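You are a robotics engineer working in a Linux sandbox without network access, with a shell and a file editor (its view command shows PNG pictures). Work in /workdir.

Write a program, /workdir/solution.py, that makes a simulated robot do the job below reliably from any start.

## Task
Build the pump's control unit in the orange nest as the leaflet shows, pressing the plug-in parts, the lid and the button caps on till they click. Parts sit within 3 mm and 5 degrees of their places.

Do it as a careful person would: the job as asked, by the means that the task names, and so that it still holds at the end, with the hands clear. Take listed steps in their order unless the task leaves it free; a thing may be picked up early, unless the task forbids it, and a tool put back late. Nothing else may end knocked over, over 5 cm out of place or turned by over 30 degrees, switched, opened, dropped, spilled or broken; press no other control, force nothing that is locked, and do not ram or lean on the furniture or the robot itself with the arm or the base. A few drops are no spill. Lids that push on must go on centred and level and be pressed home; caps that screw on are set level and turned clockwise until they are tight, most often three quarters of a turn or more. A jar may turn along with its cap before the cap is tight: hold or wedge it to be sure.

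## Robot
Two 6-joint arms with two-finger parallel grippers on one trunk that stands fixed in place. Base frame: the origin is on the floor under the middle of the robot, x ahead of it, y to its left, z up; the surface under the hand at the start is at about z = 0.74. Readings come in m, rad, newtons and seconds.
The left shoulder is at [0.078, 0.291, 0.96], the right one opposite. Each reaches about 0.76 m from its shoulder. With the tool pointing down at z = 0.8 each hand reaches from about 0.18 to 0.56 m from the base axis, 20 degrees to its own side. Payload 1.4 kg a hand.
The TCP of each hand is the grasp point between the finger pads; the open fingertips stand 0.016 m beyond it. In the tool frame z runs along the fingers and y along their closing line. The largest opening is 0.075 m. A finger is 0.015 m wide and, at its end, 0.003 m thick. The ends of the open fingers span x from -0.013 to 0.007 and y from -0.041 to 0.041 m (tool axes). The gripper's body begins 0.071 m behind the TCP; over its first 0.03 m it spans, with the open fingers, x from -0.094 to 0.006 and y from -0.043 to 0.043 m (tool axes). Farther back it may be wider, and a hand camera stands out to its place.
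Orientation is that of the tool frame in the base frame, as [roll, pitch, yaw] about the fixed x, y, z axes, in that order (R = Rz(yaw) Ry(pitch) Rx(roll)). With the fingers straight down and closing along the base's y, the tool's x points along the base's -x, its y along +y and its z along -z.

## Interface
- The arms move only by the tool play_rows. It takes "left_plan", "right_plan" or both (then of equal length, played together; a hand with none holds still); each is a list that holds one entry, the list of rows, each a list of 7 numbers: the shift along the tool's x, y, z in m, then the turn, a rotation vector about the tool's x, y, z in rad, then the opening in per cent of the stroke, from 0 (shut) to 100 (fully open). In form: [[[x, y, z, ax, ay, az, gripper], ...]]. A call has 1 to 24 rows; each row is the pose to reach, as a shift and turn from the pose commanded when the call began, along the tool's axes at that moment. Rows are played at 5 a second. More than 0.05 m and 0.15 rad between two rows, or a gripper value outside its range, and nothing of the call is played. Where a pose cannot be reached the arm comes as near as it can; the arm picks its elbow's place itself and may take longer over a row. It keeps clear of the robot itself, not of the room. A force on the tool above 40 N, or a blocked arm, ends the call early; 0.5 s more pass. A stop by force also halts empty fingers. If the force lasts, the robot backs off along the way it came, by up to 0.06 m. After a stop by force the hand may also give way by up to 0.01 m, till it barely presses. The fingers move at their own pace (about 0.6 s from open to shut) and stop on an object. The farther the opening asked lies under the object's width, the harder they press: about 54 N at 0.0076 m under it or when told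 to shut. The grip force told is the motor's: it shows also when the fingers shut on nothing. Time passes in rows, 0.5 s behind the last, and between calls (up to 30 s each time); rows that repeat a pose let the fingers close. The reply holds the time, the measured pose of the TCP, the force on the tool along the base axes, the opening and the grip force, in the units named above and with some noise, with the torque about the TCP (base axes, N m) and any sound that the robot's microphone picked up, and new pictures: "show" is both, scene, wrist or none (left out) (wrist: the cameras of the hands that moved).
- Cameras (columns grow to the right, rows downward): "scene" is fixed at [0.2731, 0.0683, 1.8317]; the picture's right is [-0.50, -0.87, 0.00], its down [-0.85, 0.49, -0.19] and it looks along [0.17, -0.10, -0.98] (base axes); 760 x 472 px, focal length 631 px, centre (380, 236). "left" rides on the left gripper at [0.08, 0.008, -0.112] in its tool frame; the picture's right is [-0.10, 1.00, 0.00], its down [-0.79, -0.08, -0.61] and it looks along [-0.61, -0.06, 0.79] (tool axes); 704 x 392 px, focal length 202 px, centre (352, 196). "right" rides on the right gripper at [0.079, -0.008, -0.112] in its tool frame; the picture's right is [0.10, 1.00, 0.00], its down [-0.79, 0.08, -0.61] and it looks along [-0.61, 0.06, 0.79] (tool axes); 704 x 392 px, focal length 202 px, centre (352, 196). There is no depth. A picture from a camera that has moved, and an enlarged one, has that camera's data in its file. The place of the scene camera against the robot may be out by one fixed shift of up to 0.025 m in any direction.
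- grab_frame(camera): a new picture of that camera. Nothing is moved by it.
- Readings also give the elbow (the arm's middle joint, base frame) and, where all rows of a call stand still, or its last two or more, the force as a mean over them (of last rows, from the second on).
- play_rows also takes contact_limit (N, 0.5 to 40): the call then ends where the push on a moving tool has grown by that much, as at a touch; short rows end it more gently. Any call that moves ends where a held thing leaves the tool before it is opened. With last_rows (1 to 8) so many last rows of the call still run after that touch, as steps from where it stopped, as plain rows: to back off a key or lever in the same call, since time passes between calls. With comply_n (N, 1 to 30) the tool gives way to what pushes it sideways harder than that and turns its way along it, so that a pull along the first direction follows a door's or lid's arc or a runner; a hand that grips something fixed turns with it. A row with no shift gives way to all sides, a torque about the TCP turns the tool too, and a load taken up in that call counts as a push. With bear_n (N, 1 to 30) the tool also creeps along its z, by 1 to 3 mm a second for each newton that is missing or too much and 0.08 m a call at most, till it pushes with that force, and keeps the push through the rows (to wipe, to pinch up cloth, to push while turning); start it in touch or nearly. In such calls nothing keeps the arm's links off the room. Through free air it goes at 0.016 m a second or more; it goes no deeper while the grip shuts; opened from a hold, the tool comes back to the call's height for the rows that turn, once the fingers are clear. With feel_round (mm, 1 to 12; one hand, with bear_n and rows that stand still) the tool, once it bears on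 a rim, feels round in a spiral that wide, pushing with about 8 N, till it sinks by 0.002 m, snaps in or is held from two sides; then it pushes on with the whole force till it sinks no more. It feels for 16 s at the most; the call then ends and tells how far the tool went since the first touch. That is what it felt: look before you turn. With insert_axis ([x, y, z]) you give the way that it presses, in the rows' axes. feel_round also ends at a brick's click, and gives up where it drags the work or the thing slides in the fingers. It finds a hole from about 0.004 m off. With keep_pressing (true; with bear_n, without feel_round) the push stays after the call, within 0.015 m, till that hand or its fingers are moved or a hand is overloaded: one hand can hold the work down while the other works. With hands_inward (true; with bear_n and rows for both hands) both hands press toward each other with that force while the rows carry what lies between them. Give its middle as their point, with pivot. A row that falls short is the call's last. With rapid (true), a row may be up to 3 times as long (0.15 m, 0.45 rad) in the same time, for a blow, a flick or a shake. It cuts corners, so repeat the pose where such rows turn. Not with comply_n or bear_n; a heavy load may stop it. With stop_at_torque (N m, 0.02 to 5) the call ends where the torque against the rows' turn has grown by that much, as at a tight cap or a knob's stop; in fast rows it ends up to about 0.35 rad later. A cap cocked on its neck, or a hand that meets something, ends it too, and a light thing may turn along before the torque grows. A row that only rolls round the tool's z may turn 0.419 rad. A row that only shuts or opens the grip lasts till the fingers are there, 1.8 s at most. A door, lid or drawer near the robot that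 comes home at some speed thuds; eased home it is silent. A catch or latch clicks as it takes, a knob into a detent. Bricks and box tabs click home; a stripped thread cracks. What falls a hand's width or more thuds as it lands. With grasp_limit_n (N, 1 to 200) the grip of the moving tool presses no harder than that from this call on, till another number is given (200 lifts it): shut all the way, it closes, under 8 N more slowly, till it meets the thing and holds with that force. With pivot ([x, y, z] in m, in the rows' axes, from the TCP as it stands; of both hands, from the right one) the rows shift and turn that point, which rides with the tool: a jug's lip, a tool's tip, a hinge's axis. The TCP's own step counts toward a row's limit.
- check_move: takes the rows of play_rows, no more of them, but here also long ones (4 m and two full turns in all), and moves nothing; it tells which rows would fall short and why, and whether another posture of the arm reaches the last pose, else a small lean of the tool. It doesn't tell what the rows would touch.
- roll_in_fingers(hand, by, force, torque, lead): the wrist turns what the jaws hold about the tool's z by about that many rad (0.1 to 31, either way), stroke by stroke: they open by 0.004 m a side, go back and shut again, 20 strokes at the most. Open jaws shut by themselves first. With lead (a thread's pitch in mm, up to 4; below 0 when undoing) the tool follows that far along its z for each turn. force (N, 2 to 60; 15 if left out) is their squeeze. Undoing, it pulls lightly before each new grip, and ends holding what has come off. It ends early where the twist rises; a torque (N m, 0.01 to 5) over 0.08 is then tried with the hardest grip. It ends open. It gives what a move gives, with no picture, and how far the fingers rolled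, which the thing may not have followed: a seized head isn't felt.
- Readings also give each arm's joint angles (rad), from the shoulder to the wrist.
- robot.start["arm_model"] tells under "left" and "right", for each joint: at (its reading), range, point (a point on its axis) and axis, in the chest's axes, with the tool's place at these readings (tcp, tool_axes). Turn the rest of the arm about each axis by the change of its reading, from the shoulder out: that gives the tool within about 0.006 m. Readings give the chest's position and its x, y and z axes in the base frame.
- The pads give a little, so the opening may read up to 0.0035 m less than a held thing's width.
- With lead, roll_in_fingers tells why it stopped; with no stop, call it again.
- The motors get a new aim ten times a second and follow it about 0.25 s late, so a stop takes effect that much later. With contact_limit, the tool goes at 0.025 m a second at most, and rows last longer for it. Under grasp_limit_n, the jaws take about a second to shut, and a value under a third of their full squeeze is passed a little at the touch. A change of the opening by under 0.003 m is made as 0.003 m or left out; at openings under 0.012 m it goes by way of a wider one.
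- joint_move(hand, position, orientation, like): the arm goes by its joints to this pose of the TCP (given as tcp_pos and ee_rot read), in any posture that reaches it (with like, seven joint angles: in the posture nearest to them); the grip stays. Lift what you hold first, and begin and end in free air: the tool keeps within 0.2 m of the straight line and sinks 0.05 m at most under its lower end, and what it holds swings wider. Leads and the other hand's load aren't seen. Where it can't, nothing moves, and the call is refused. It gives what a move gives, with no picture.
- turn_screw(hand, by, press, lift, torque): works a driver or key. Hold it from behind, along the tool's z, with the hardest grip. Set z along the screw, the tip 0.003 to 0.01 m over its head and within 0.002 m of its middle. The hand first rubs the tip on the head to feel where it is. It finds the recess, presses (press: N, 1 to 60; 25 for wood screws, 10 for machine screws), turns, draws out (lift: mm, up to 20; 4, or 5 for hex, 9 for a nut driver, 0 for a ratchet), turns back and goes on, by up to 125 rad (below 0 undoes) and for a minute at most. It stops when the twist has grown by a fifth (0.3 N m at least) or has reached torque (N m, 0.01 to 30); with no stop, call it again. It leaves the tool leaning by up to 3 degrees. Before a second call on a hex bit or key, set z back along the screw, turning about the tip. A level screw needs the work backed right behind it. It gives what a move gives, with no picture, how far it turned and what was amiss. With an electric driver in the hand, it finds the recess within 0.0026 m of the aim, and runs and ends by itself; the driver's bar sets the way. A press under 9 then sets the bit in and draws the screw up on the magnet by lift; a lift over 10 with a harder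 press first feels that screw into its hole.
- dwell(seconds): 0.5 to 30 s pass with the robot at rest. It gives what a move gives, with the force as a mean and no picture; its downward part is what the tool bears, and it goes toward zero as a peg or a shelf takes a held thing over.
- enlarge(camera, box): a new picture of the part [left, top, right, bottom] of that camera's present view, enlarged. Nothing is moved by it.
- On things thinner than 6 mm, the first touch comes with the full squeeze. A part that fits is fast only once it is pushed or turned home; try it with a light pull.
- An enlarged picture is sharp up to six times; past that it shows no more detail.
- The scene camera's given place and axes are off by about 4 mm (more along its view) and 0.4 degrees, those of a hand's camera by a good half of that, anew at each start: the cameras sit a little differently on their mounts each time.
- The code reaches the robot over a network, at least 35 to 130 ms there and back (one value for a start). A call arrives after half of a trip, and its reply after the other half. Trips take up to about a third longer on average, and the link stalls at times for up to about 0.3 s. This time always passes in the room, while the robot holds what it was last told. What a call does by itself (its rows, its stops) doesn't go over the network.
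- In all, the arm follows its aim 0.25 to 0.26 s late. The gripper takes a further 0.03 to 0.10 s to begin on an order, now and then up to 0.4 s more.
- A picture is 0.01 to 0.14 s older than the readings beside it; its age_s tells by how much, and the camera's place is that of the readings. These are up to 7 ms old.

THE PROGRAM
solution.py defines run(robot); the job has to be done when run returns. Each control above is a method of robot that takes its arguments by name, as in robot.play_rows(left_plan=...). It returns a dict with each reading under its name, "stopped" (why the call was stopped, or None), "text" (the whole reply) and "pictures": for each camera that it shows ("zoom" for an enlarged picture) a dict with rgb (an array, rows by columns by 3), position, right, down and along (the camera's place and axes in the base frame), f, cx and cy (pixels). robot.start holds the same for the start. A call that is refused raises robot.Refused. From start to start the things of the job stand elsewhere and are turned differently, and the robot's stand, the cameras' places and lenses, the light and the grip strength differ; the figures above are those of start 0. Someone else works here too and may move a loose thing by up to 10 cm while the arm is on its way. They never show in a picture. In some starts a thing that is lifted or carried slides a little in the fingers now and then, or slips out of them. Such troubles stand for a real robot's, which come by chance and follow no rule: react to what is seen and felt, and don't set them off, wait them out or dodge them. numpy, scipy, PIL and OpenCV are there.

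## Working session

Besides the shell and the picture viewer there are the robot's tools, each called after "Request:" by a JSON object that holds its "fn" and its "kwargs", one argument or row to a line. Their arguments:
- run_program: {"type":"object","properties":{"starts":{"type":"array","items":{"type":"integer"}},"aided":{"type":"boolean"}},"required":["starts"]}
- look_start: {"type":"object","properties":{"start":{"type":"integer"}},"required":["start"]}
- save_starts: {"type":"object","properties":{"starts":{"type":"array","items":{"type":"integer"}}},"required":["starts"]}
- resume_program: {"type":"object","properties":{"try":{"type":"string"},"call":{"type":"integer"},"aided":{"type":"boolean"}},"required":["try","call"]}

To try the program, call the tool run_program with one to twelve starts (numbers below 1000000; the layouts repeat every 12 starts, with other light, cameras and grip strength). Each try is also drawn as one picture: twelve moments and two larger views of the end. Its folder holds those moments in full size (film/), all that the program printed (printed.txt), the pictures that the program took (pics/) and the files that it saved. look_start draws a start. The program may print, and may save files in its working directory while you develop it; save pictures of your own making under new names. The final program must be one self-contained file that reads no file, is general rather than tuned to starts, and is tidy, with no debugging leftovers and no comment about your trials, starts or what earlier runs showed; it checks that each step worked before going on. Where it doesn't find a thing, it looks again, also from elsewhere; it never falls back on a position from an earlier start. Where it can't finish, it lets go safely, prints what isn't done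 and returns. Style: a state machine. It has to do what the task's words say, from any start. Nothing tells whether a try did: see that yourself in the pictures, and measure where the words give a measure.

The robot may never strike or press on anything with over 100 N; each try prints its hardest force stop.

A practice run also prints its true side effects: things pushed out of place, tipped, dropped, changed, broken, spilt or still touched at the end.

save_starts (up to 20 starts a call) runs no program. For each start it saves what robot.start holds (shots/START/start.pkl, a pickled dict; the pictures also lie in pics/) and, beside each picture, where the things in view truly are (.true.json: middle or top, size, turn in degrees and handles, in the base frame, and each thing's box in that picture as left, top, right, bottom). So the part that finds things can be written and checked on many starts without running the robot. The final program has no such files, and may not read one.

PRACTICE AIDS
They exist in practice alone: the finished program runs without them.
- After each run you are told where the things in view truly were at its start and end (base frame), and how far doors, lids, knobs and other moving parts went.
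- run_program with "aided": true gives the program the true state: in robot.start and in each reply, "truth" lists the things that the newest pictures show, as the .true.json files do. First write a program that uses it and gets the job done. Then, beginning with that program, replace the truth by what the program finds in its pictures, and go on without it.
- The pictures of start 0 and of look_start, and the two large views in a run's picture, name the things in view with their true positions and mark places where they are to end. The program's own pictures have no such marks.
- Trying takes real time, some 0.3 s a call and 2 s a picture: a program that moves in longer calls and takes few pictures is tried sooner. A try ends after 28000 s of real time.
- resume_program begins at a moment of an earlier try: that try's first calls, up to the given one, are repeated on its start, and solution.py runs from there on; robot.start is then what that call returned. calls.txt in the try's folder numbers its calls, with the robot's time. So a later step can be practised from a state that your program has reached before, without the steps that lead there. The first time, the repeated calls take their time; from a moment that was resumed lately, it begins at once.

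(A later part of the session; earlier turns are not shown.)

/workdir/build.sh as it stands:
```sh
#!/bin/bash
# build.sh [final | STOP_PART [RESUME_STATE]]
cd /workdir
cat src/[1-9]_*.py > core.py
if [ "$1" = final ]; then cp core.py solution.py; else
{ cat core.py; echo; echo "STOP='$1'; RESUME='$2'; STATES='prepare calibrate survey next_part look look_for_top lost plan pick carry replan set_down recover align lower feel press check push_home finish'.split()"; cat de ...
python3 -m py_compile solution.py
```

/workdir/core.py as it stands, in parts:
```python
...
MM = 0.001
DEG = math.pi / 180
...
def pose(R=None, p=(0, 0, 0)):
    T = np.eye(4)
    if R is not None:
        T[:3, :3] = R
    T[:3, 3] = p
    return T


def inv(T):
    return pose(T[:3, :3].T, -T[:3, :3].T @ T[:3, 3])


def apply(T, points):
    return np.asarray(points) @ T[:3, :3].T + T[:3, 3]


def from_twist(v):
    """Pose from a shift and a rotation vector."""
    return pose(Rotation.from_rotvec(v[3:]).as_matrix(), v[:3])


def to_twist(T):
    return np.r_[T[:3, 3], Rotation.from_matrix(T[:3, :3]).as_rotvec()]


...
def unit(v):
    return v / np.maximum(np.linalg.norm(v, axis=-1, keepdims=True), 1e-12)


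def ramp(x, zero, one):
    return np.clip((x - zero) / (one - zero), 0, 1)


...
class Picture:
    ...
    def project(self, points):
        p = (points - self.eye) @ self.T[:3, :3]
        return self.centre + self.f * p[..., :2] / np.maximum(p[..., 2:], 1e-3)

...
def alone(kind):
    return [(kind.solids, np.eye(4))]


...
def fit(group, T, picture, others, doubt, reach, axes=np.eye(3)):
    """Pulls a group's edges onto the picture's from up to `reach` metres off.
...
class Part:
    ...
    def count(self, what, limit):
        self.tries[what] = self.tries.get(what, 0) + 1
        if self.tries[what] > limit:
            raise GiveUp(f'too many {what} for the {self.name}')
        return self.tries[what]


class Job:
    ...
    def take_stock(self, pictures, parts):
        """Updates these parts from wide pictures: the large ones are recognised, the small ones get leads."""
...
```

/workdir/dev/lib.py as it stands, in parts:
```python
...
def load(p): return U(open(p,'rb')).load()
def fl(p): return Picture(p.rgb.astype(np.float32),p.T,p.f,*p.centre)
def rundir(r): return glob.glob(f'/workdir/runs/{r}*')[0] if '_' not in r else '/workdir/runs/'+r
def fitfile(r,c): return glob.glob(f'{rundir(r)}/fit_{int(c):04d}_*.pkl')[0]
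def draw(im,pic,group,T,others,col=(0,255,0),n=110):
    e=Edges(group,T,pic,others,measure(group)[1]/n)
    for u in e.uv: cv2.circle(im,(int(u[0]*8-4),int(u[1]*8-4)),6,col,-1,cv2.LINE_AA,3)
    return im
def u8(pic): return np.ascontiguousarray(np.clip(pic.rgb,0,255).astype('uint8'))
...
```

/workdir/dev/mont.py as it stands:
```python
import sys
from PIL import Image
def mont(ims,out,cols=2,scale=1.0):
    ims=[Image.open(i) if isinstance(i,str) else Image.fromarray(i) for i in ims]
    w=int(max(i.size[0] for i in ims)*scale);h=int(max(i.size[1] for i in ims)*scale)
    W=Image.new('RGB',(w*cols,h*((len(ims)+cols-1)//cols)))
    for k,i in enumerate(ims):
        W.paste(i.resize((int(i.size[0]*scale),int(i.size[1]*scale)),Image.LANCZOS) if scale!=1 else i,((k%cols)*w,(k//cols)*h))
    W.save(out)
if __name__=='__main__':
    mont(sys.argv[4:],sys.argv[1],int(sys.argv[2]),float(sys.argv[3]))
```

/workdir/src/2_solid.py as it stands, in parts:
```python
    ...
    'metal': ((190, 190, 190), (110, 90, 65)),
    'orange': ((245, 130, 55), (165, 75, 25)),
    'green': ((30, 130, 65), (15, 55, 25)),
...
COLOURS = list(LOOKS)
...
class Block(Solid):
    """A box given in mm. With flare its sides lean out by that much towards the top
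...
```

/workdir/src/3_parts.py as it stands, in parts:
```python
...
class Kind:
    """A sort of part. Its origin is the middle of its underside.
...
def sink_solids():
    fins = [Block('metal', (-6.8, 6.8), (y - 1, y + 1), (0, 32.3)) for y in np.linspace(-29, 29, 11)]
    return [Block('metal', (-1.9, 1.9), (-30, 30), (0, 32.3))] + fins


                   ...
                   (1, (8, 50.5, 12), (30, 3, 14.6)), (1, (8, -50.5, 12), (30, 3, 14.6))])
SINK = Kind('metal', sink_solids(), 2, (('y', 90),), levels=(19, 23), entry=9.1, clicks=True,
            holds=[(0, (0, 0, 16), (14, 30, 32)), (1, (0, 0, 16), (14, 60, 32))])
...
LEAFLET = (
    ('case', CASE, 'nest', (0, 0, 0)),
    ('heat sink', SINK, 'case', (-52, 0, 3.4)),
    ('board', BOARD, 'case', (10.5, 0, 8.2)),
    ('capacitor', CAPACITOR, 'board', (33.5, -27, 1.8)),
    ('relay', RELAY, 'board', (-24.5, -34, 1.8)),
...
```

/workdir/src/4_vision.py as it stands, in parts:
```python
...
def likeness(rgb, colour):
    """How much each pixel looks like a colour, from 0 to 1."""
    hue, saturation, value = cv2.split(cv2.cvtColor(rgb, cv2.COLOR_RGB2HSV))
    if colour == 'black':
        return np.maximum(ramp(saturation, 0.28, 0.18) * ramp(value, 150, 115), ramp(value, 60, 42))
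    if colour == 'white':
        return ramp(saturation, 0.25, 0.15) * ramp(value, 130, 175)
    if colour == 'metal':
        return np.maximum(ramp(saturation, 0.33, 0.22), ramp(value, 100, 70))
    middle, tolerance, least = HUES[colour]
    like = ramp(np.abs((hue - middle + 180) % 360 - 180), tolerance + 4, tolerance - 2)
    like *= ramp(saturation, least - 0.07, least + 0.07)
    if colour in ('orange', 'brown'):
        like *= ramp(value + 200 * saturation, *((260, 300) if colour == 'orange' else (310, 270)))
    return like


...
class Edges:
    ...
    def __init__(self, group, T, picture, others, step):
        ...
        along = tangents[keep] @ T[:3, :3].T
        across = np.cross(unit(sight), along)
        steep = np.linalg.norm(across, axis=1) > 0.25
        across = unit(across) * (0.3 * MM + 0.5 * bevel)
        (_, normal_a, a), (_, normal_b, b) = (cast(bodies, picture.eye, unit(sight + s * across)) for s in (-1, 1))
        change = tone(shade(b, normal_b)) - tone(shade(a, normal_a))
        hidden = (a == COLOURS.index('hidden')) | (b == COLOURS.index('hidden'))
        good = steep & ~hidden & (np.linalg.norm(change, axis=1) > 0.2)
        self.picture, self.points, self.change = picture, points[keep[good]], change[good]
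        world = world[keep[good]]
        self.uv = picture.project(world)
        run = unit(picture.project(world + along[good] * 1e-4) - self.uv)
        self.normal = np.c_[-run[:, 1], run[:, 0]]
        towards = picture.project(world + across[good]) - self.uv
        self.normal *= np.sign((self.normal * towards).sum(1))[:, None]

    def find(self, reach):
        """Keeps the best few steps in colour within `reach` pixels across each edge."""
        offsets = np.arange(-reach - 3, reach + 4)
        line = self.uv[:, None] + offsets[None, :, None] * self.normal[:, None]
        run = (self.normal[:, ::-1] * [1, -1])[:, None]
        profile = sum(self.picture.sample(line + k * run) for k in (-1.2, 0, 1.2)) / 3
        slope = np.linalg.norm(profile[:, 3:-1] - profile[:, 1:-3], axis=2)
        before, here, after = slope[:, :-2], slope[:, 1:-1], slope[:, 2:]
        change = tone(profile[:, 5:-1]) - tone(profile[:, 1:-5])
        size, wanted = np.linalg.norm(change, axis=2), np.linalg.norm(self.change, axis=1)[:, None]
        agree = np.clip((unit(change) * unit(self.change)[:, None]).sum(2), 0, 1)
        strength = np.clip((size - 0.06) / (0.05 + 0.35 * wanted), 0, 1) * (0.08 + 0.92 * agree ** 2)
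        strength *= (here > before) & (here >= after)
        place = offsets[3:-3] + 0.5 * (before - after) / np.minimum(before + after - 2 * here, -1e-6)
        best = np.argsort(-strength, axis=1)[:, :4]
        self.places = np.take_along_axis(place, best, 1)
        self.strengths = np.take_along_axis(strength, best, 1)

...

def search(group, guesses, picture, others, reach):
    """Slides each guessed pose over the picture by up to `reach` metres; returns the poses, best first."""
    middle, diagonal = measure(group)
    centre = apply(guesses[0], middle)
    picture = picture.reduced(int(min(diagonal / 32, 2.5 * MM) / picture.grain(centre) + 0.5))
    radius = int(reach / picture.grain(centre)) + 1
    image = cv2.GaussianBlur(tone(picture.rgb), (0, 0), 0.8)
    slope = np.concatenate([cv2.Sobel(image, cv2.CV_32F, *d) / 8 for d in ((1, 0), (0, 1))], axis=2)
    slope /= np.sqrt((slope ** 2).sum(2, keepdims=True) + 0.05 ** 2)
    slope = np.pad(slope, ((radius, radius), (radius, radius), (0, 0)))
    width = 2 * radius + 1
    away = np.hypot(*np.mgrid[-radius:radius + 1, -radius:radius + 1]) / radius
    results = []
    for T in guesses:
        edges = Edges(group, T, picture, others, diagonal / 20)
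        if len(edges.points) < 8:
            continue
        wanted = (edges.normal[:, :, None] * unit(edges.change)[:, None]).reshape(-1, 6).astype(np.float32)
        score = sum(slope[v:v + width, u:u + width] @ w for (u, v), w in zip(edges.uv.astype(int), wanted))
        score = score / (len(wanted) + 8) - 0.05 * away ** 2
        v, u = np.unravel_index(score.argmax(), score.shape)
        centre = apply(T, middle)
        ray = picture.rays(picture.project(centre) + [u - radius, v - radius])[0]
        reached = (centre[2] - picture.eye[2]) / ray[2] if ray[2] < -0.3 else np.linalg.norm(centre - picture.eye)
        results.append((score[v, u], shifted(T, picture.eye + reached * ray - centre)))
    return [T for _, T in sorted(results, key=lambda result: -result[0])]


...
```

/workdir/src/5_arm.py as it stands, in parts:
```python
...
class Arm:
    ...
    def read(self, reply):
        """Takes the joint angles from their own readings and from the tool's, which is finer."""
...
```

View /workdir/v/o.png

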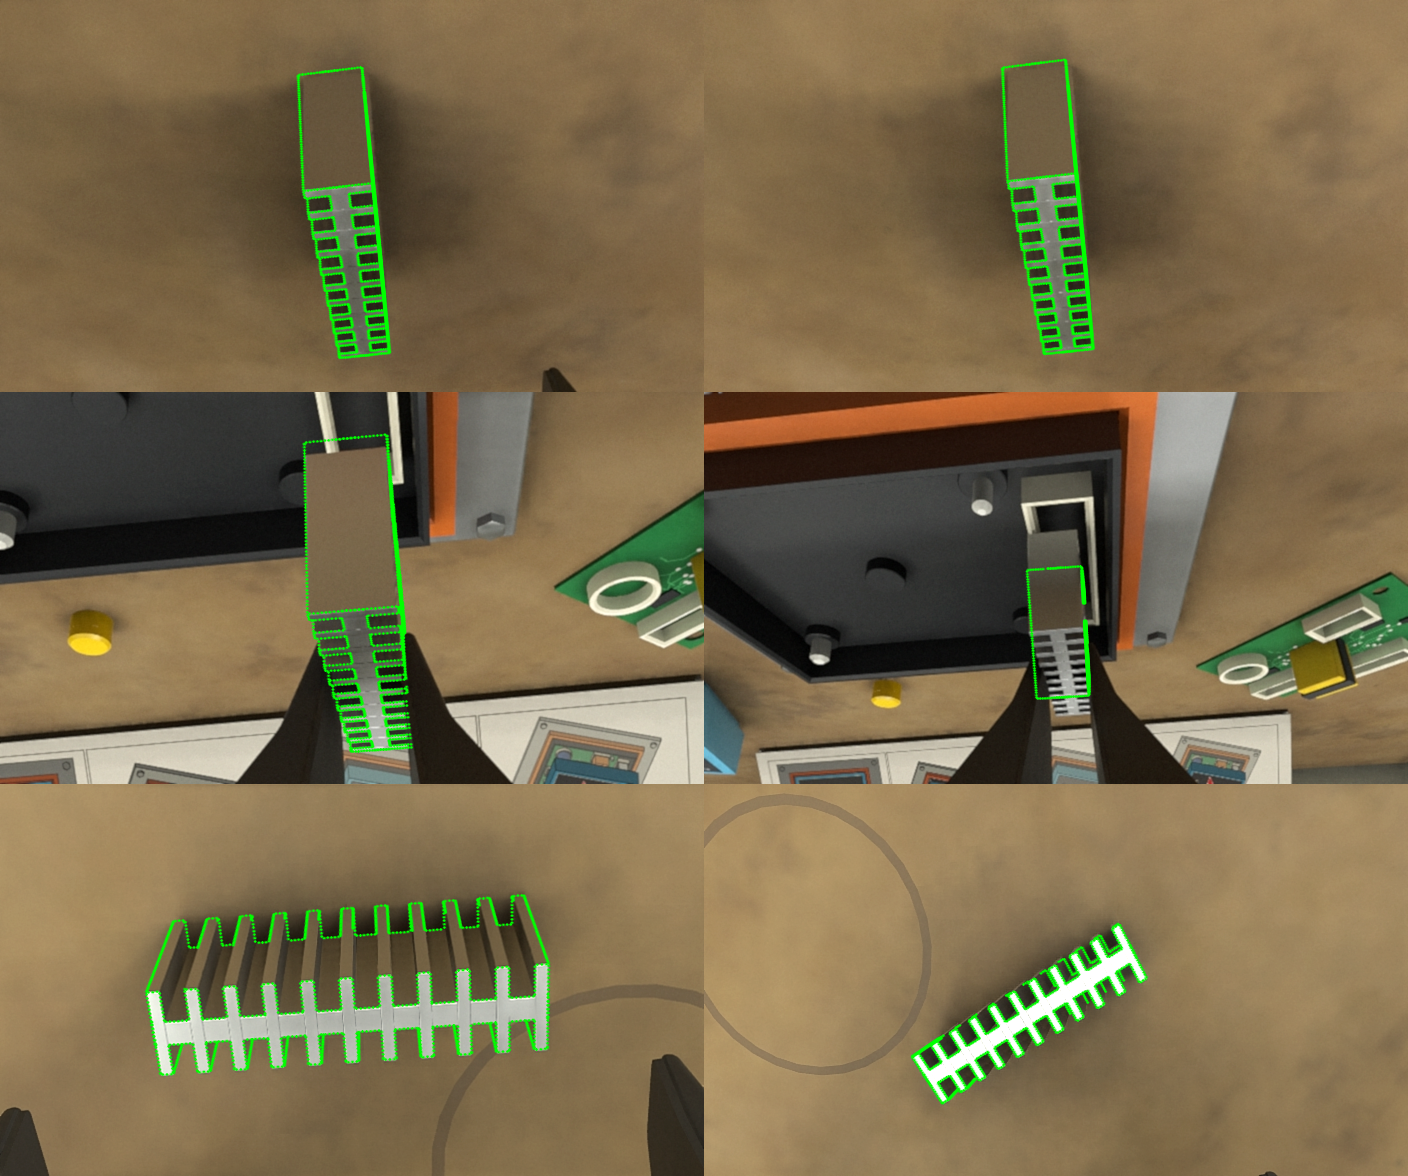

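```bash
cd /workdir/dev && cat > t10.py <<'EOF'
from lib import *
ims=[]
pic,fs=load(fitfile('009_start0',160));pic=fl(pic)
for f in fs: print(f[3],f[4],f[6][1],to_twist(inv(fs[0][1])@f[6][0])*[1000,1000,1000,57,57,57],f[6][0][2,:3])
f=fs[0]
ims.append(draw(u8(pic),pic,alone(SINK),f[1],f[2]))
ims.append(draw(u8(pic),pic,alone(SINK),f[6][0],f[2]))
best=[]
for a in range(-12,13,3):
  for k in (-1,0,1):
    T0=f[1]@from_twist([0,k*0.0029,0,a*DEG,0,0])
    T,s=fit(alone(SINK),T0,pic,f[2],f[3],3*MM,f[5]);best.append((s,T))
    print(a,k,round(s,2),to_twist(inv(f[1])@T)*[1000,1000,1000,57,57,57]) if s>0.56 else 0
best.sort(key=lambda b:-b[0])
ims.append(draw(u8(pic),pic,alone(SINK),best[0][1],f[2]))
ims.append(cv2.resize(u8(pic)[150:392,130:565],(704,392),interpolation=cv2.INTER_CUBIC))
mont(ims,'/workdir/v/o.png')
L,Tr=load(rundir('009_start0')+'/log.pkl')
for n,name,kw,rep in L:
    if 146<=n<=160 and 'left_tcp_pos' in rep: print(n,name,rep['left_tcp_pos'],rep['left_gripper_width'],rep['left_contact_force'])
print([(c,t['centre'],t['yaw'],t['tilt']) for c,t in Tr['heat sink'] if c>140])
EOF
python3 t10.py
```

```text
(2.5, 0.7, 2.5, 1, 3, 1) 0.003 0.5620476101824926 [ 0.51  3.45  2.56  0.44 -0.4  -0.01] [0.   0.02 1.  ]
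(6, 2, 6, 3, 10, 3) 0.003 0.5324160274214963 [ 0.53  3.13  2.43  0.38 -0.51 -0.  ] [0.   0.02 1.  ]
(6, 2, 6, 3, 10, 3) 0.003 0.16912637136759867 [ -0.76 -19.16   1.93 -25.14   0.57  -1.9 ] [-0.01 -0.42  0.91]
(6, 2, 6, 3, 10, 3) 0.003 0.17142407963318892 [ -0.63 -13.81   2.47 -18.65   0.55  -1.8 ] [-0.01 -0.31  0.95]
0 0 0.56 [ 0.51  3.46  2.56  0.44 -0.4  -0.01]
146 play_rows [0.6276, 0.4666, 0.8304] 0.075 [-0.1, -0.4, 0.6]
148 play_rows [0.6279, 0.4656, 0.8065] 0.0295 [0.3, 0.8, 0.4]
149 play_rows [0.6275, 0.4659, 0.806] 0.0295 [0.7, 0.7, 0.7]
150 play_rows [0.6271, 0.4654, 0.8045] 0.0295 [0.6, 0.2, 0.0]
151 play_rows [0.6261, 0.465, 0.784] 0.0295 [-1.9, 0.3, 0.6]
152 play_rows [0.6261, 0.4653, 0.78] 0.0295 [1.1, 0.2, 0.5]
153 play_rows [0.6251, 0.4649, 0.7809] 0.0295 [-1.6, -0.7, -0.2]
154 play_rows [0.6303, 0.4664, 0.7867] 0.0295 [1.3, 1.2, 0.7]
155 play_rows [0.6276, 0.4664, 0.7828] 0.0295 [2.0, -0.3, -0.2]
156 play_rows [0.6272, 0.4657, 0.7819] 0.0127 [1.1, -0.3, 0.4]
157 play_rows [0.6243, 0.4637, 0.7974] 0.0127 [0.3, -0.1, -1.2]
158 play_rows [0.6203, 0.4611, 0.8413] 0.0127 [-1.9, -0.2, -0.9]
159 play_rows [0.5114, 0.1506, 0.8487] 0.0127 [2.3, 0.2, -0.4]
[(141, [0.634, 0.463, 0.756], 100.0, 0), (142, [0.634, 0.463, 0.756], 100.0, 0), (143, [0.634, 0.463, 0.756], 100.0, 0), (144, [0.634, 0.463, 0.756], 100.0, 0), (145, [0.634, 0.463, 0.756], 100.0, 0), (146, [0.634, 0.463, 0.756], 100.0, 0), (147, [0.634, 0.463, 0.756], 100.0, 0), (148, [0.634, 0.463, 0.756], 100.0, 0), (149, [0.634, 0.463, 0.756], 100.0, 0), (150, [0.634, 0.463, 0.756], 100.0, 0), (151, [0.634, 0.463, 0.756], 100.0, 0), (152, [0.634, 0.463, 0.756], 100.0, 0), (153, [0.634, 0.463, 0.756], 100.0, 0), (154, [0.634, 0.463, 0.756], 100.0, 0), (155, [0.634, 0.463, 0.756], 100.0, 0), (156, [0.634, 0.461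, 0.756], 101.0, 2), (157, [0.63, 0.46, 0.771], 100.0, 2), (158, [0.626, 0.458, 0.815], 100.0, 3), (159, [0.518, 0.152, 0.825], 90.0, 0), (160, [0.518, 0.152, 0.825], 90.0, 0), (161, [0.518, 0.152, 0.825], 90.0, 0), (162, [0.524, 0.15, 0.78], 91.0, 1), (163, [0.524, 0.15, 0.779], 90.0, 1), (164, [0.525, 0.15, 0.78], 90.0, 2), (165, [0.526, 0.15, 0.78], 90.0, 2), (166, [0.526, 0.15, 0.78], 90.0, 2), (167, [0.526, 0.15, 0.78], 90.0, 2), (168, [0.526, 0.15, 0.78], 90.0, 2)]
```

View /workdir/v/o.png

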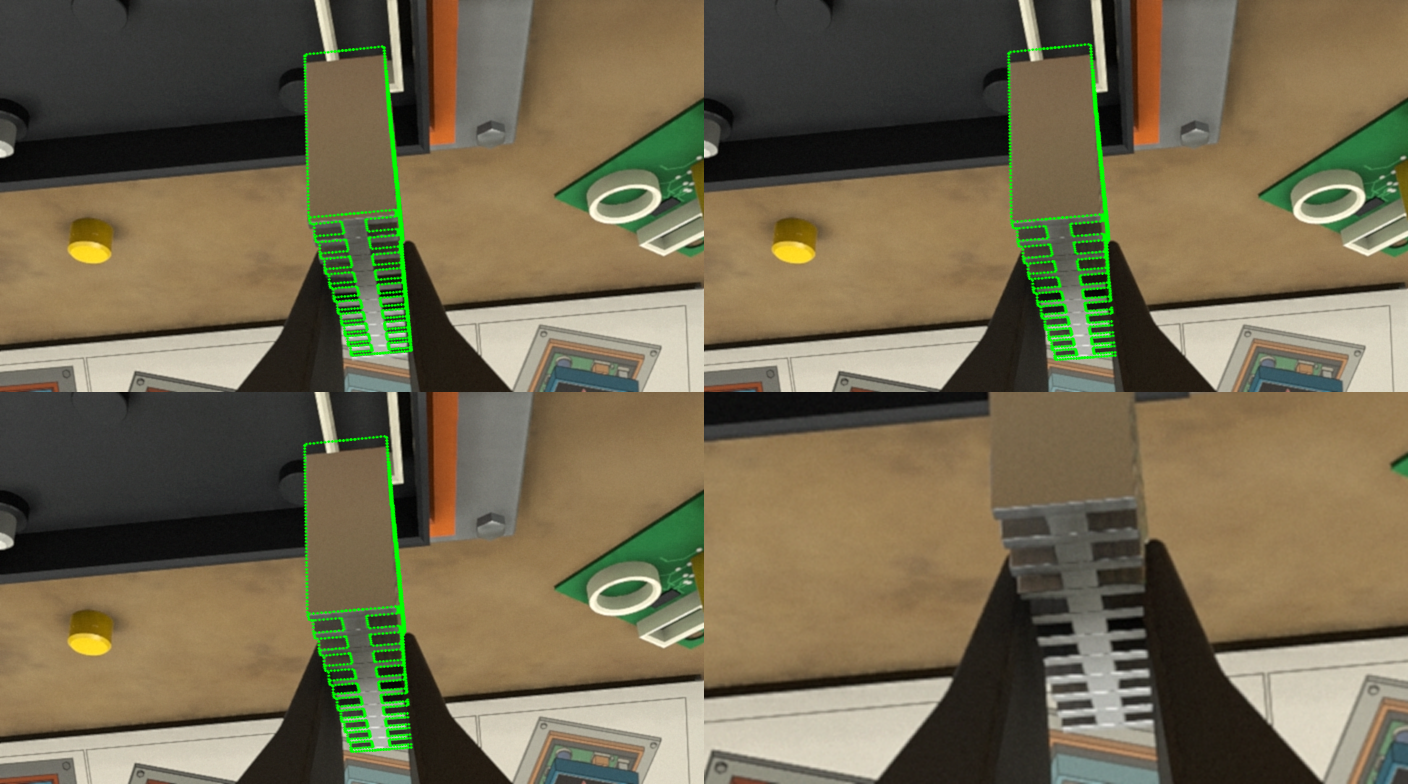

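```bash
cd /workdir/dev && cat > t10.py <<'EOF'
from lib import *
ims=[]
def crop(im,x,y,k=3): return cv2.resize(im[y:y+392//k,x:x+704//k],(704,392),interpolation=cv2.INTER_CUBIC)
pic,fs=load(fitfile('009_start3',183));pic=fl(pic);f=max(fs,key=lambda f:f[6][1])
g=lambda im:(255*(im/255.)**0.7).astype('uint8')
ims+=[crop(g(u8(pic)),340,90),crop(draw(g(u8(pic)),pic,f[0],f[6][0],f[2],n=50),340,90)]
pic,fs=load(fitfile('009_start0',161));ims.append(u8(pic))
pic,fs=load(fitfile('009_start0',168));ims.append(crop(g(u8(pic)),240,110))
for f in sorted(glob.glob(rundir('009_start3')+'/fit_*'))[-40:]:
    if 'carry' in f or 'align' in f: print(f[-22:],end=' ')
mont(ims,'/workdir/v/o.png')
EOF
python3 t10.py; sed -n 70,110p ../runs/009_start3/printed.txt | grep -v calibrate | cut -c1-200
```

```text
rt3/fit_0076_carry.pkl rt3/fit_0077_align.pkl rt3/fit_0095_align.pkl rt3/fit_0112_align.pkl rt3/fit_0129_align.pkl rt3/fit_0132_align.pkl rt3/fit_0198_carry.pkl       fit 166 recognise/metal=0.02
[167 277s 343r] look heat sink
      fit 169 recognise/metal=0.05
[170 280s 350r] look heat sink
      fit 172 recognise/metal=0.00
[173 284s 357r] look heat sink
      fit 175 recognise/metal=0.06
[176 288s 363r] look heat sink
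      fit 180 recognise/metal=0.74
[180 300s 375r] plan heat sink
      left w=60 [458 489 763] tilt -5 q [ 20  60  64  55   2 -43] -> SEAT [504 156 774] tilt -5 q [-24  61  60  57   3 -63]
[180 300s 376r] pick heat sink
      fit 183 find_again/metal=0.49
[195 324s 399r] carry heat sink
      fit 198 see_held/metal=0.34
[198 330s 407r] recover heat sink
[199 332s 409r] lost heat sink
[201 334s 412r] look heat sink
      fit 203 recognise/metal=0.68
[203 337s 417r] plan heat sink
      left w=60 [465 283 764] tilt -45 q [ 19  46 117   2 -45 108] -> bench up=1.0 [362 295 758] tilt 45 q [-17  25 139   0  42  74]
[203 337s 418r] pick heat sink
      fit 206 find_again/metal=0.61
[224 371s 449r] lost heat sink
[226 374s 453r] look heat sink
      fit 228 recognise/metal=0.15
[229 376s 460r] look heat sink
[229 376s 460r] survey heat sink
      fit 240 recognise/blue=0.78
      fit 231 recognise/green=0.70
[242 398s 492r] look heat sink
      fit 245 recognise/metal=0.04
[246 411s 507r] look heat sink
      fit 248 recognise/metal=0.73
[248 415s 512r] plan heat sink
      left w=60 [464 281 764] tilt -45 q [ 19  46 118   1 -45 108] -> bench up=0.0 [370 310 764] tilt -45 q [-17  64  81  68  27 -31]
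[248 415s 513r] pick heat sink
      fit 250 find_again/metal=0.61
[267 442s 538r] lost heat sink
[270 446s 542r] look heat sink
      fit 272 recognise/metal=0.71
```

View /workdir/v/o.png

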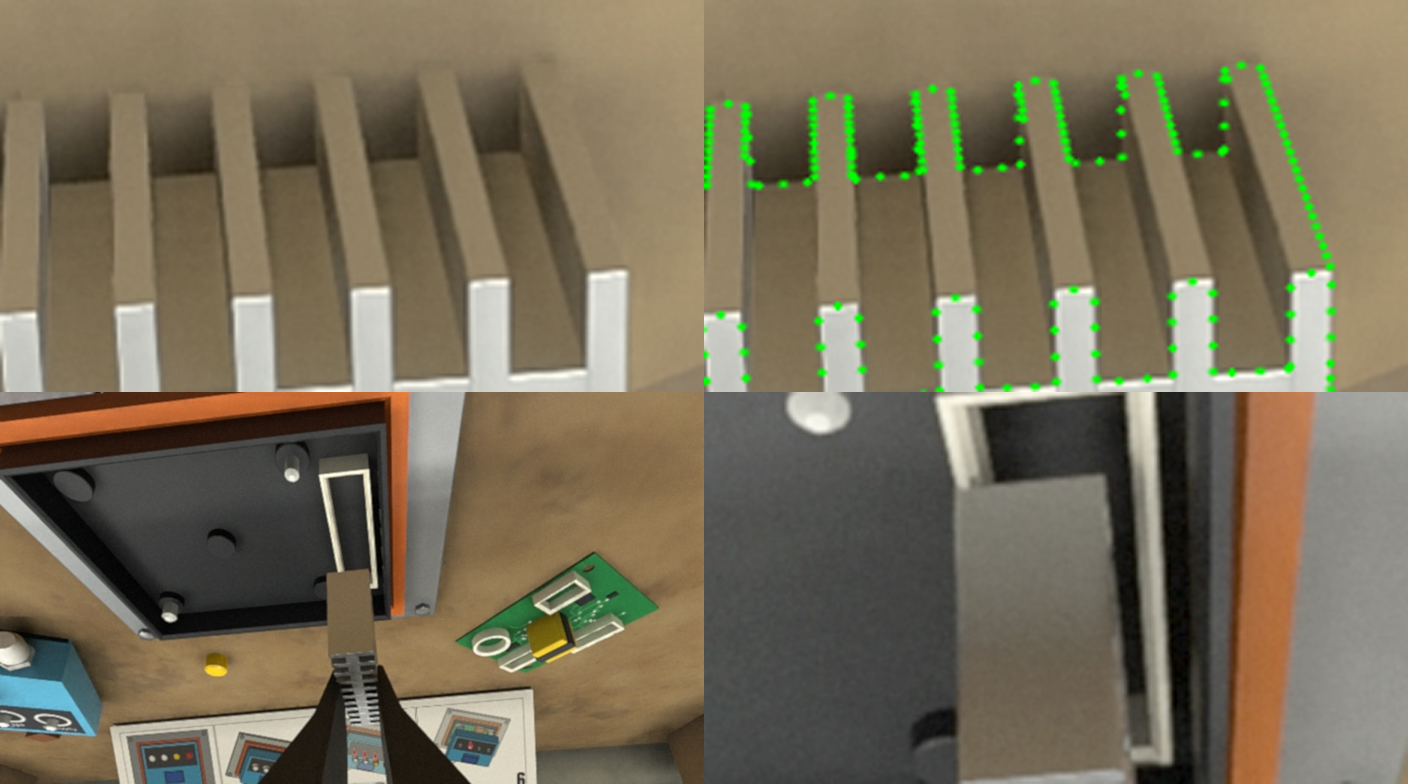

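```bash
cd /workdir/dev && cat > t10.py <<'EOF'
from lib import *
pic,fs=load(fitfile('009_start0',160));pic=fl(pic);T0=fs[0][1]
P=np.array([(x,y,z) for y,z in ((-30,0),(-30,32.3),(30,32.3),(30,0)) for x in (-6.8,6.8)])*MM
print(pic.project(apply(fs[0][6][0],P)),pic.f,pic.centre, apply(inv(T0),pic.eye)*1000)
im=u8(pic);ims=[cv2.resize(im[y:y+49,x:x+132],None,fx=8,fy=8,interpolation=cv2.INTER_CUBIC) for x,y in ((285,35),(285,195),(310,330))]
mont(ims,'/workdir/v/o.png',1)
EOF
python3 t10.py
```

```text
[[347.13 233.08]
 [404.05 228.37]
 [351.89 359.87]
 [412.75 355.45]
 [307.44 222.03]
 [397.69 214.44]
 [304.69  52.2 ]
 [386.53  44.19]] 766.1 [374.7 349.3] [  8.82 132.12  95.92]
```

View /workdir/v/o.png

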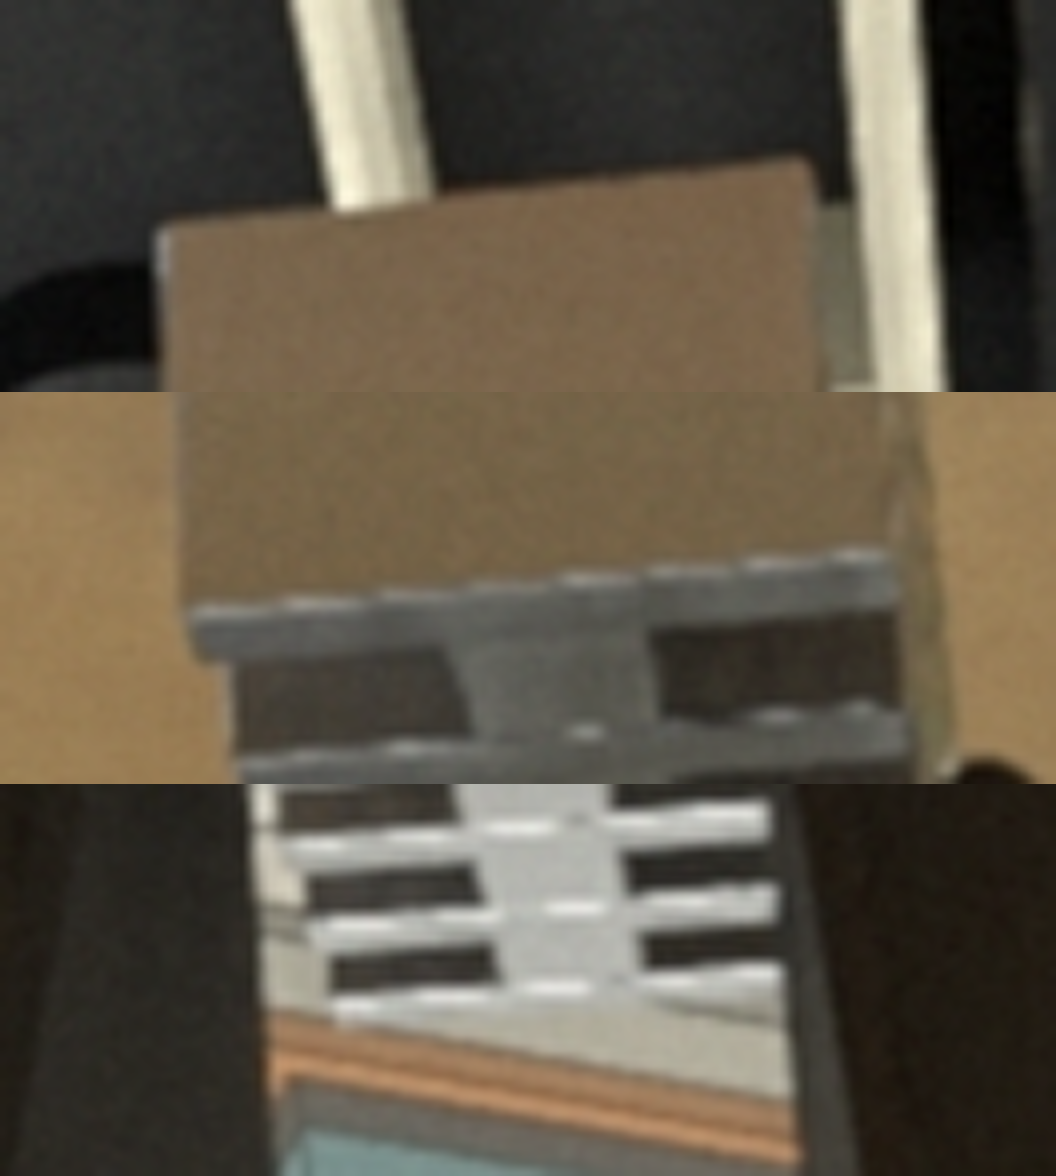

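```bash
cd /workdir/dev && cat > t10.py <<'EOF'
from lib import *
pic,fs=load(fitfile('009_start0',160));pic=fl(pic);T0=fs[0][6][0]
uv=np.array([(305,63.1),(386.2,54.7),(308.5,221.9),(396,214.5),(351.9,360)])
for w,h,free in ((6.8,32.3,0),(7,32,0),(7,32,1)):
    def f(x):
        hh=h+free*x[6]
        P=np.array([(-w,30,0),(w,30,0),(-w,30,hh),(w,30,hh),(-w,-30,hh)])*MM*[-1,1,1]
        if np.abs(pic.project(apply(T0,P))-uv).max()>40: P=P*[-1,1,1]
        return np.r_[(pic.project(apply(T0@from_twist(x[:6]),P))-uv).ravel(),x[6]*1e-3]
    r=least_squares(f,np.zeros(7),x_scale=[1e-3]*3+[.01]*3+[1]);T=T0@from_twist(r.x[:6])
    print(r.fun,r.x*[1000,1000,1000,57,57,57,1],T[2,:3])
ims=[draw(u8(pic),pic,alone(SINK),T,fs[0][2])]
pic,fs=load(fitfile('009_start3',198));pic=fl(pic)
ims+=[u8(pic),draw(u8(pic),pic,alone(SINK),fs[0][1],fs[0][2]),draw(u8(pic),pic,alone(SINK),fs[0][6][0],fs[0][2])]
mont(ims,'/workdir/v/o.png',2)
EOF
python3 t10.py
```

```text
[ 1.57 -0.81 -1.65 -0.15  0.79  0.31 -0.7   0.27 -0.    0.42  0.  ] [-0.58 -5.53 -2.31 -1.13  0.17 -0.    0.  ] [-0. -0.  1.]
[ 0.38 -0.06 -0.34  0.18 -0.6   0.18  0.56 -0.22 -0.   -0.09  0.  ] [-0.44 -5.26 -2.01 -1.02  0.13  0.2   0.  ] [-0.  0.  1.]
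[ 0.49 -0.12 -0.45  0.14 -0.49  0.2   0.46 -0.19 -0.01 -0.05  0.  ] [-0.47 -5.54 -2.24 -1.07  0.14  0.2   0.12] [-0.  0.  1.]
```

View /workdir/v/o.png

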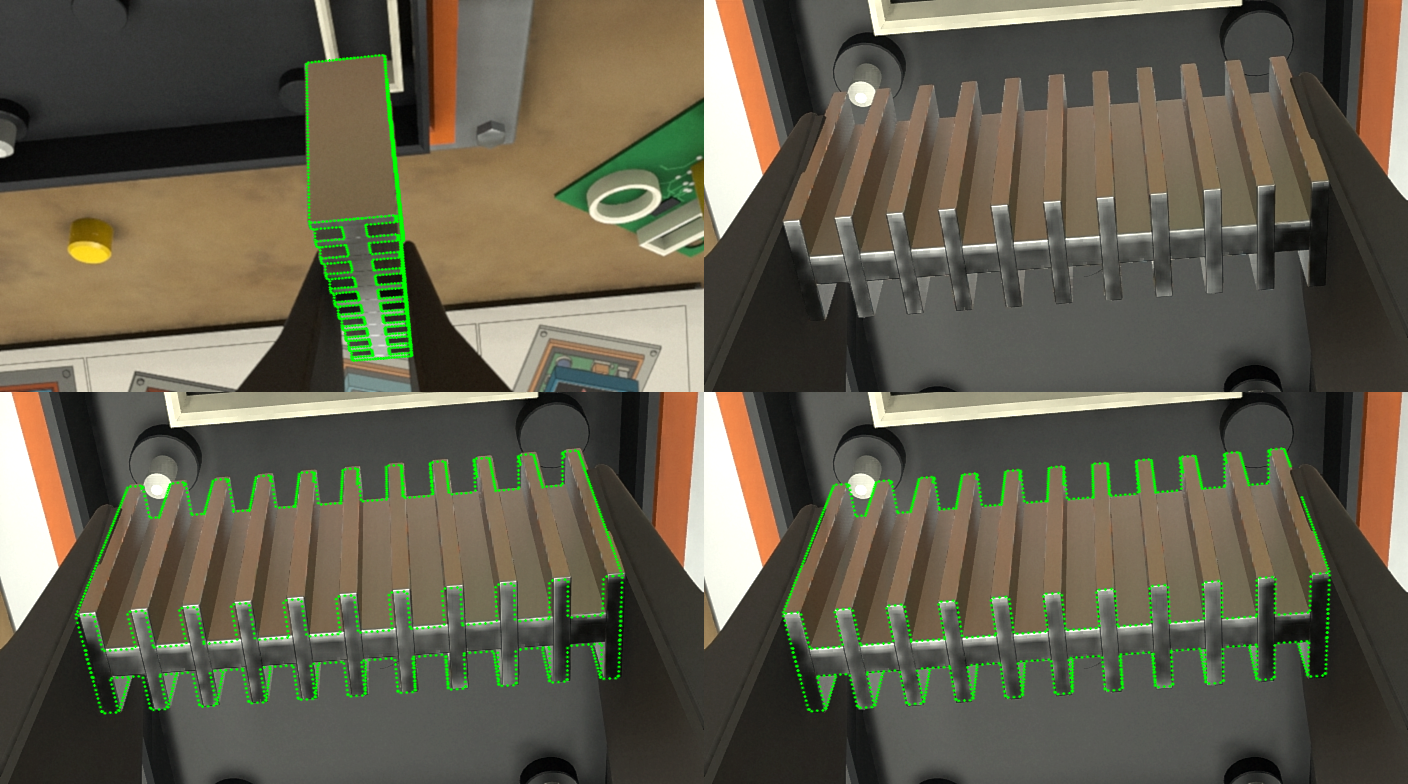

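```bash
cd /workdir && python3 - <<'EOF'
def sub(p,a,b,n=1):
    s=open(p).read();assert s.count(a)>=1,(p,a);open(p,'w').write(s.replace(a,b) if n==0 else s.replace(a,b,n))
p='src/2_solid.py'
sub(p,"    'orange':","    'mirror': ((190, 190, 190), (110, 90, 65)),\n    'orange':")
p='src/3_parts.py'
sub(p,"""    fins = [Block('metal', (-6.8, 6.8), (y - 1, y + 1), (0, 32.3)) for y in np.linspace(-29, 29, 11)]
    return [Block('metal', (-1.9, 1.9), (-30, 30), (0, 32.3))] + fins""","""    fins = [Block('mirror', (-7, 7), (y - 0.95, y + 0.95), (0, 32)) for y in np.linspace(-29.05, 29.05, 11)]
    return [Block('mirror', (-2, 2), (-30, 30), (0, 32))] + fins""")
sub(p,"SINK = Kind('metal',","FIN_PITCH = 5.81 * MM\nSINK = Kind('mirror',")
p='src/4_vision.py'
sub(p,"""    if colour == 'metal':
        return np.maximum(ramp(saturation, 0.33, 0.22), ramp(value, 100, 70))
""","""    if colour == 'mirror':
        return np.maximum(ramp(saturation, 0.33, 0.22), ramp(value, 100, 70))
""")
sub(p,"""        self.picture, self.points, self.change = picture, points[keep[good]], change[good]
""","""        self.picture, self.points, self.change = picture, points[keep[good]], change[good]
        self.mirrored = ((a == COLOURS.index('mirror')) | (b == COLOURS.index('mirror')))[good]
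""")
sub(p,"""        agree = np.clip((unit(change) * unit(self.change)[:, None]).sum(2), 0, 1)
""","""        agree = np.maximum((unit(change) * unit(self.change)[:, None]).sum(2), 0.75 * self.mirrored[:, None])
""")
sub(p,"""def search(group,""","""def fit_part(kind, T, *setting):
    \"\"\"Like fit, for one part. The heat sink also fits fairly well a fin too far, so its neighbours are tried.\"\"\"
    best = fit(alone(kind), T, *setting)
    for way in (1, -1) if kind is SINK else ():
        for _ in range(3):
            other = fit(alone(kind), best[0] @ pose(None, (0, way * FIN_PITCH, 0)), *setting)
            if other[1] < best[1] + 0.01:
                break
            best = other
    return best


def search(group,""")
EOF
./build.sh final; cd dev; cat > t11.py <<'EOF'
from lib import *
import time
NAMES={'case':'black case','heat sink':'heat sink','board':'circuit board','capacitor':'capacitor','relay':'relay','fuse carrier':'fuse carrier','display':'number display','lid':'blue lid','red cap':'red button cap','yellow cap':'yellow button cap','first white cap':'white button cap','second white cap':'white button cap'}
def test(r):
    d=rundir(r)
    S=[load(f) for f in sorted(glob.glob(d+'/state_*.pkl'))[:5]]
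    job,_,c0,_=next(s for s in S if s[1]=='survey');c1=min(s[2] for s in S if s[2]>c0)
    pics=[(fl(p),f) for p,f in (load(f) for f in sorted(glob.glob(d+'/wide_*.pkl')) if c0<int(f[-8:-4])<=c1)]
    job.parts={s[0]:Part(*s) for s in LEAFLET}
    Tr=load(d+'/log.pkl')[1]
    t=time.time();job.take_stock(pics,list(job.parts.values()));out=f'{r} {time.time()-t:.0f}s '
    for n,p in job.parts.items():
        ts=np.array([t['centre'][:2] for c,t in Tr.get(NAMES[n],[]) if c<=c1])
        e=lambda x:np.linalg.norm(ts-x[:2],axis=1).min()*1000
        out+=f' {n[:4]}:'+(f'P{e(apply(p.pose,p.kind.middle)):.0f}' if p.pose is not None else ','.join(f'{e(l):.0f}' if e(l)<25 else 'x' for l in p.leads))
    print(out,flush=True)
if __name__=='__main__':
    for r in sys.argv[1:]: test(r)
EOF
python3 t11.py 009_start0 009_start3
```

```text
009_start0 7s  case:P6 heat:21,x,x,x boar:P4 capa:18 rela:15,21,x fuse:15,x,x,x disp:18,x,x,x lid:P5 red :8 yell:10,x,x,x firs:18,15,13,x seco:15,13,x,18
009_start3 6s  case:P16 heat:x,x,19,x boar:P16 capa:18 rela:15,x,x fuse:18,x,x,x disp:x,10,x,x lid:P27 red :15 yell:19,x,x,x firs:15,16,x,x seco:16,x,x,15
```

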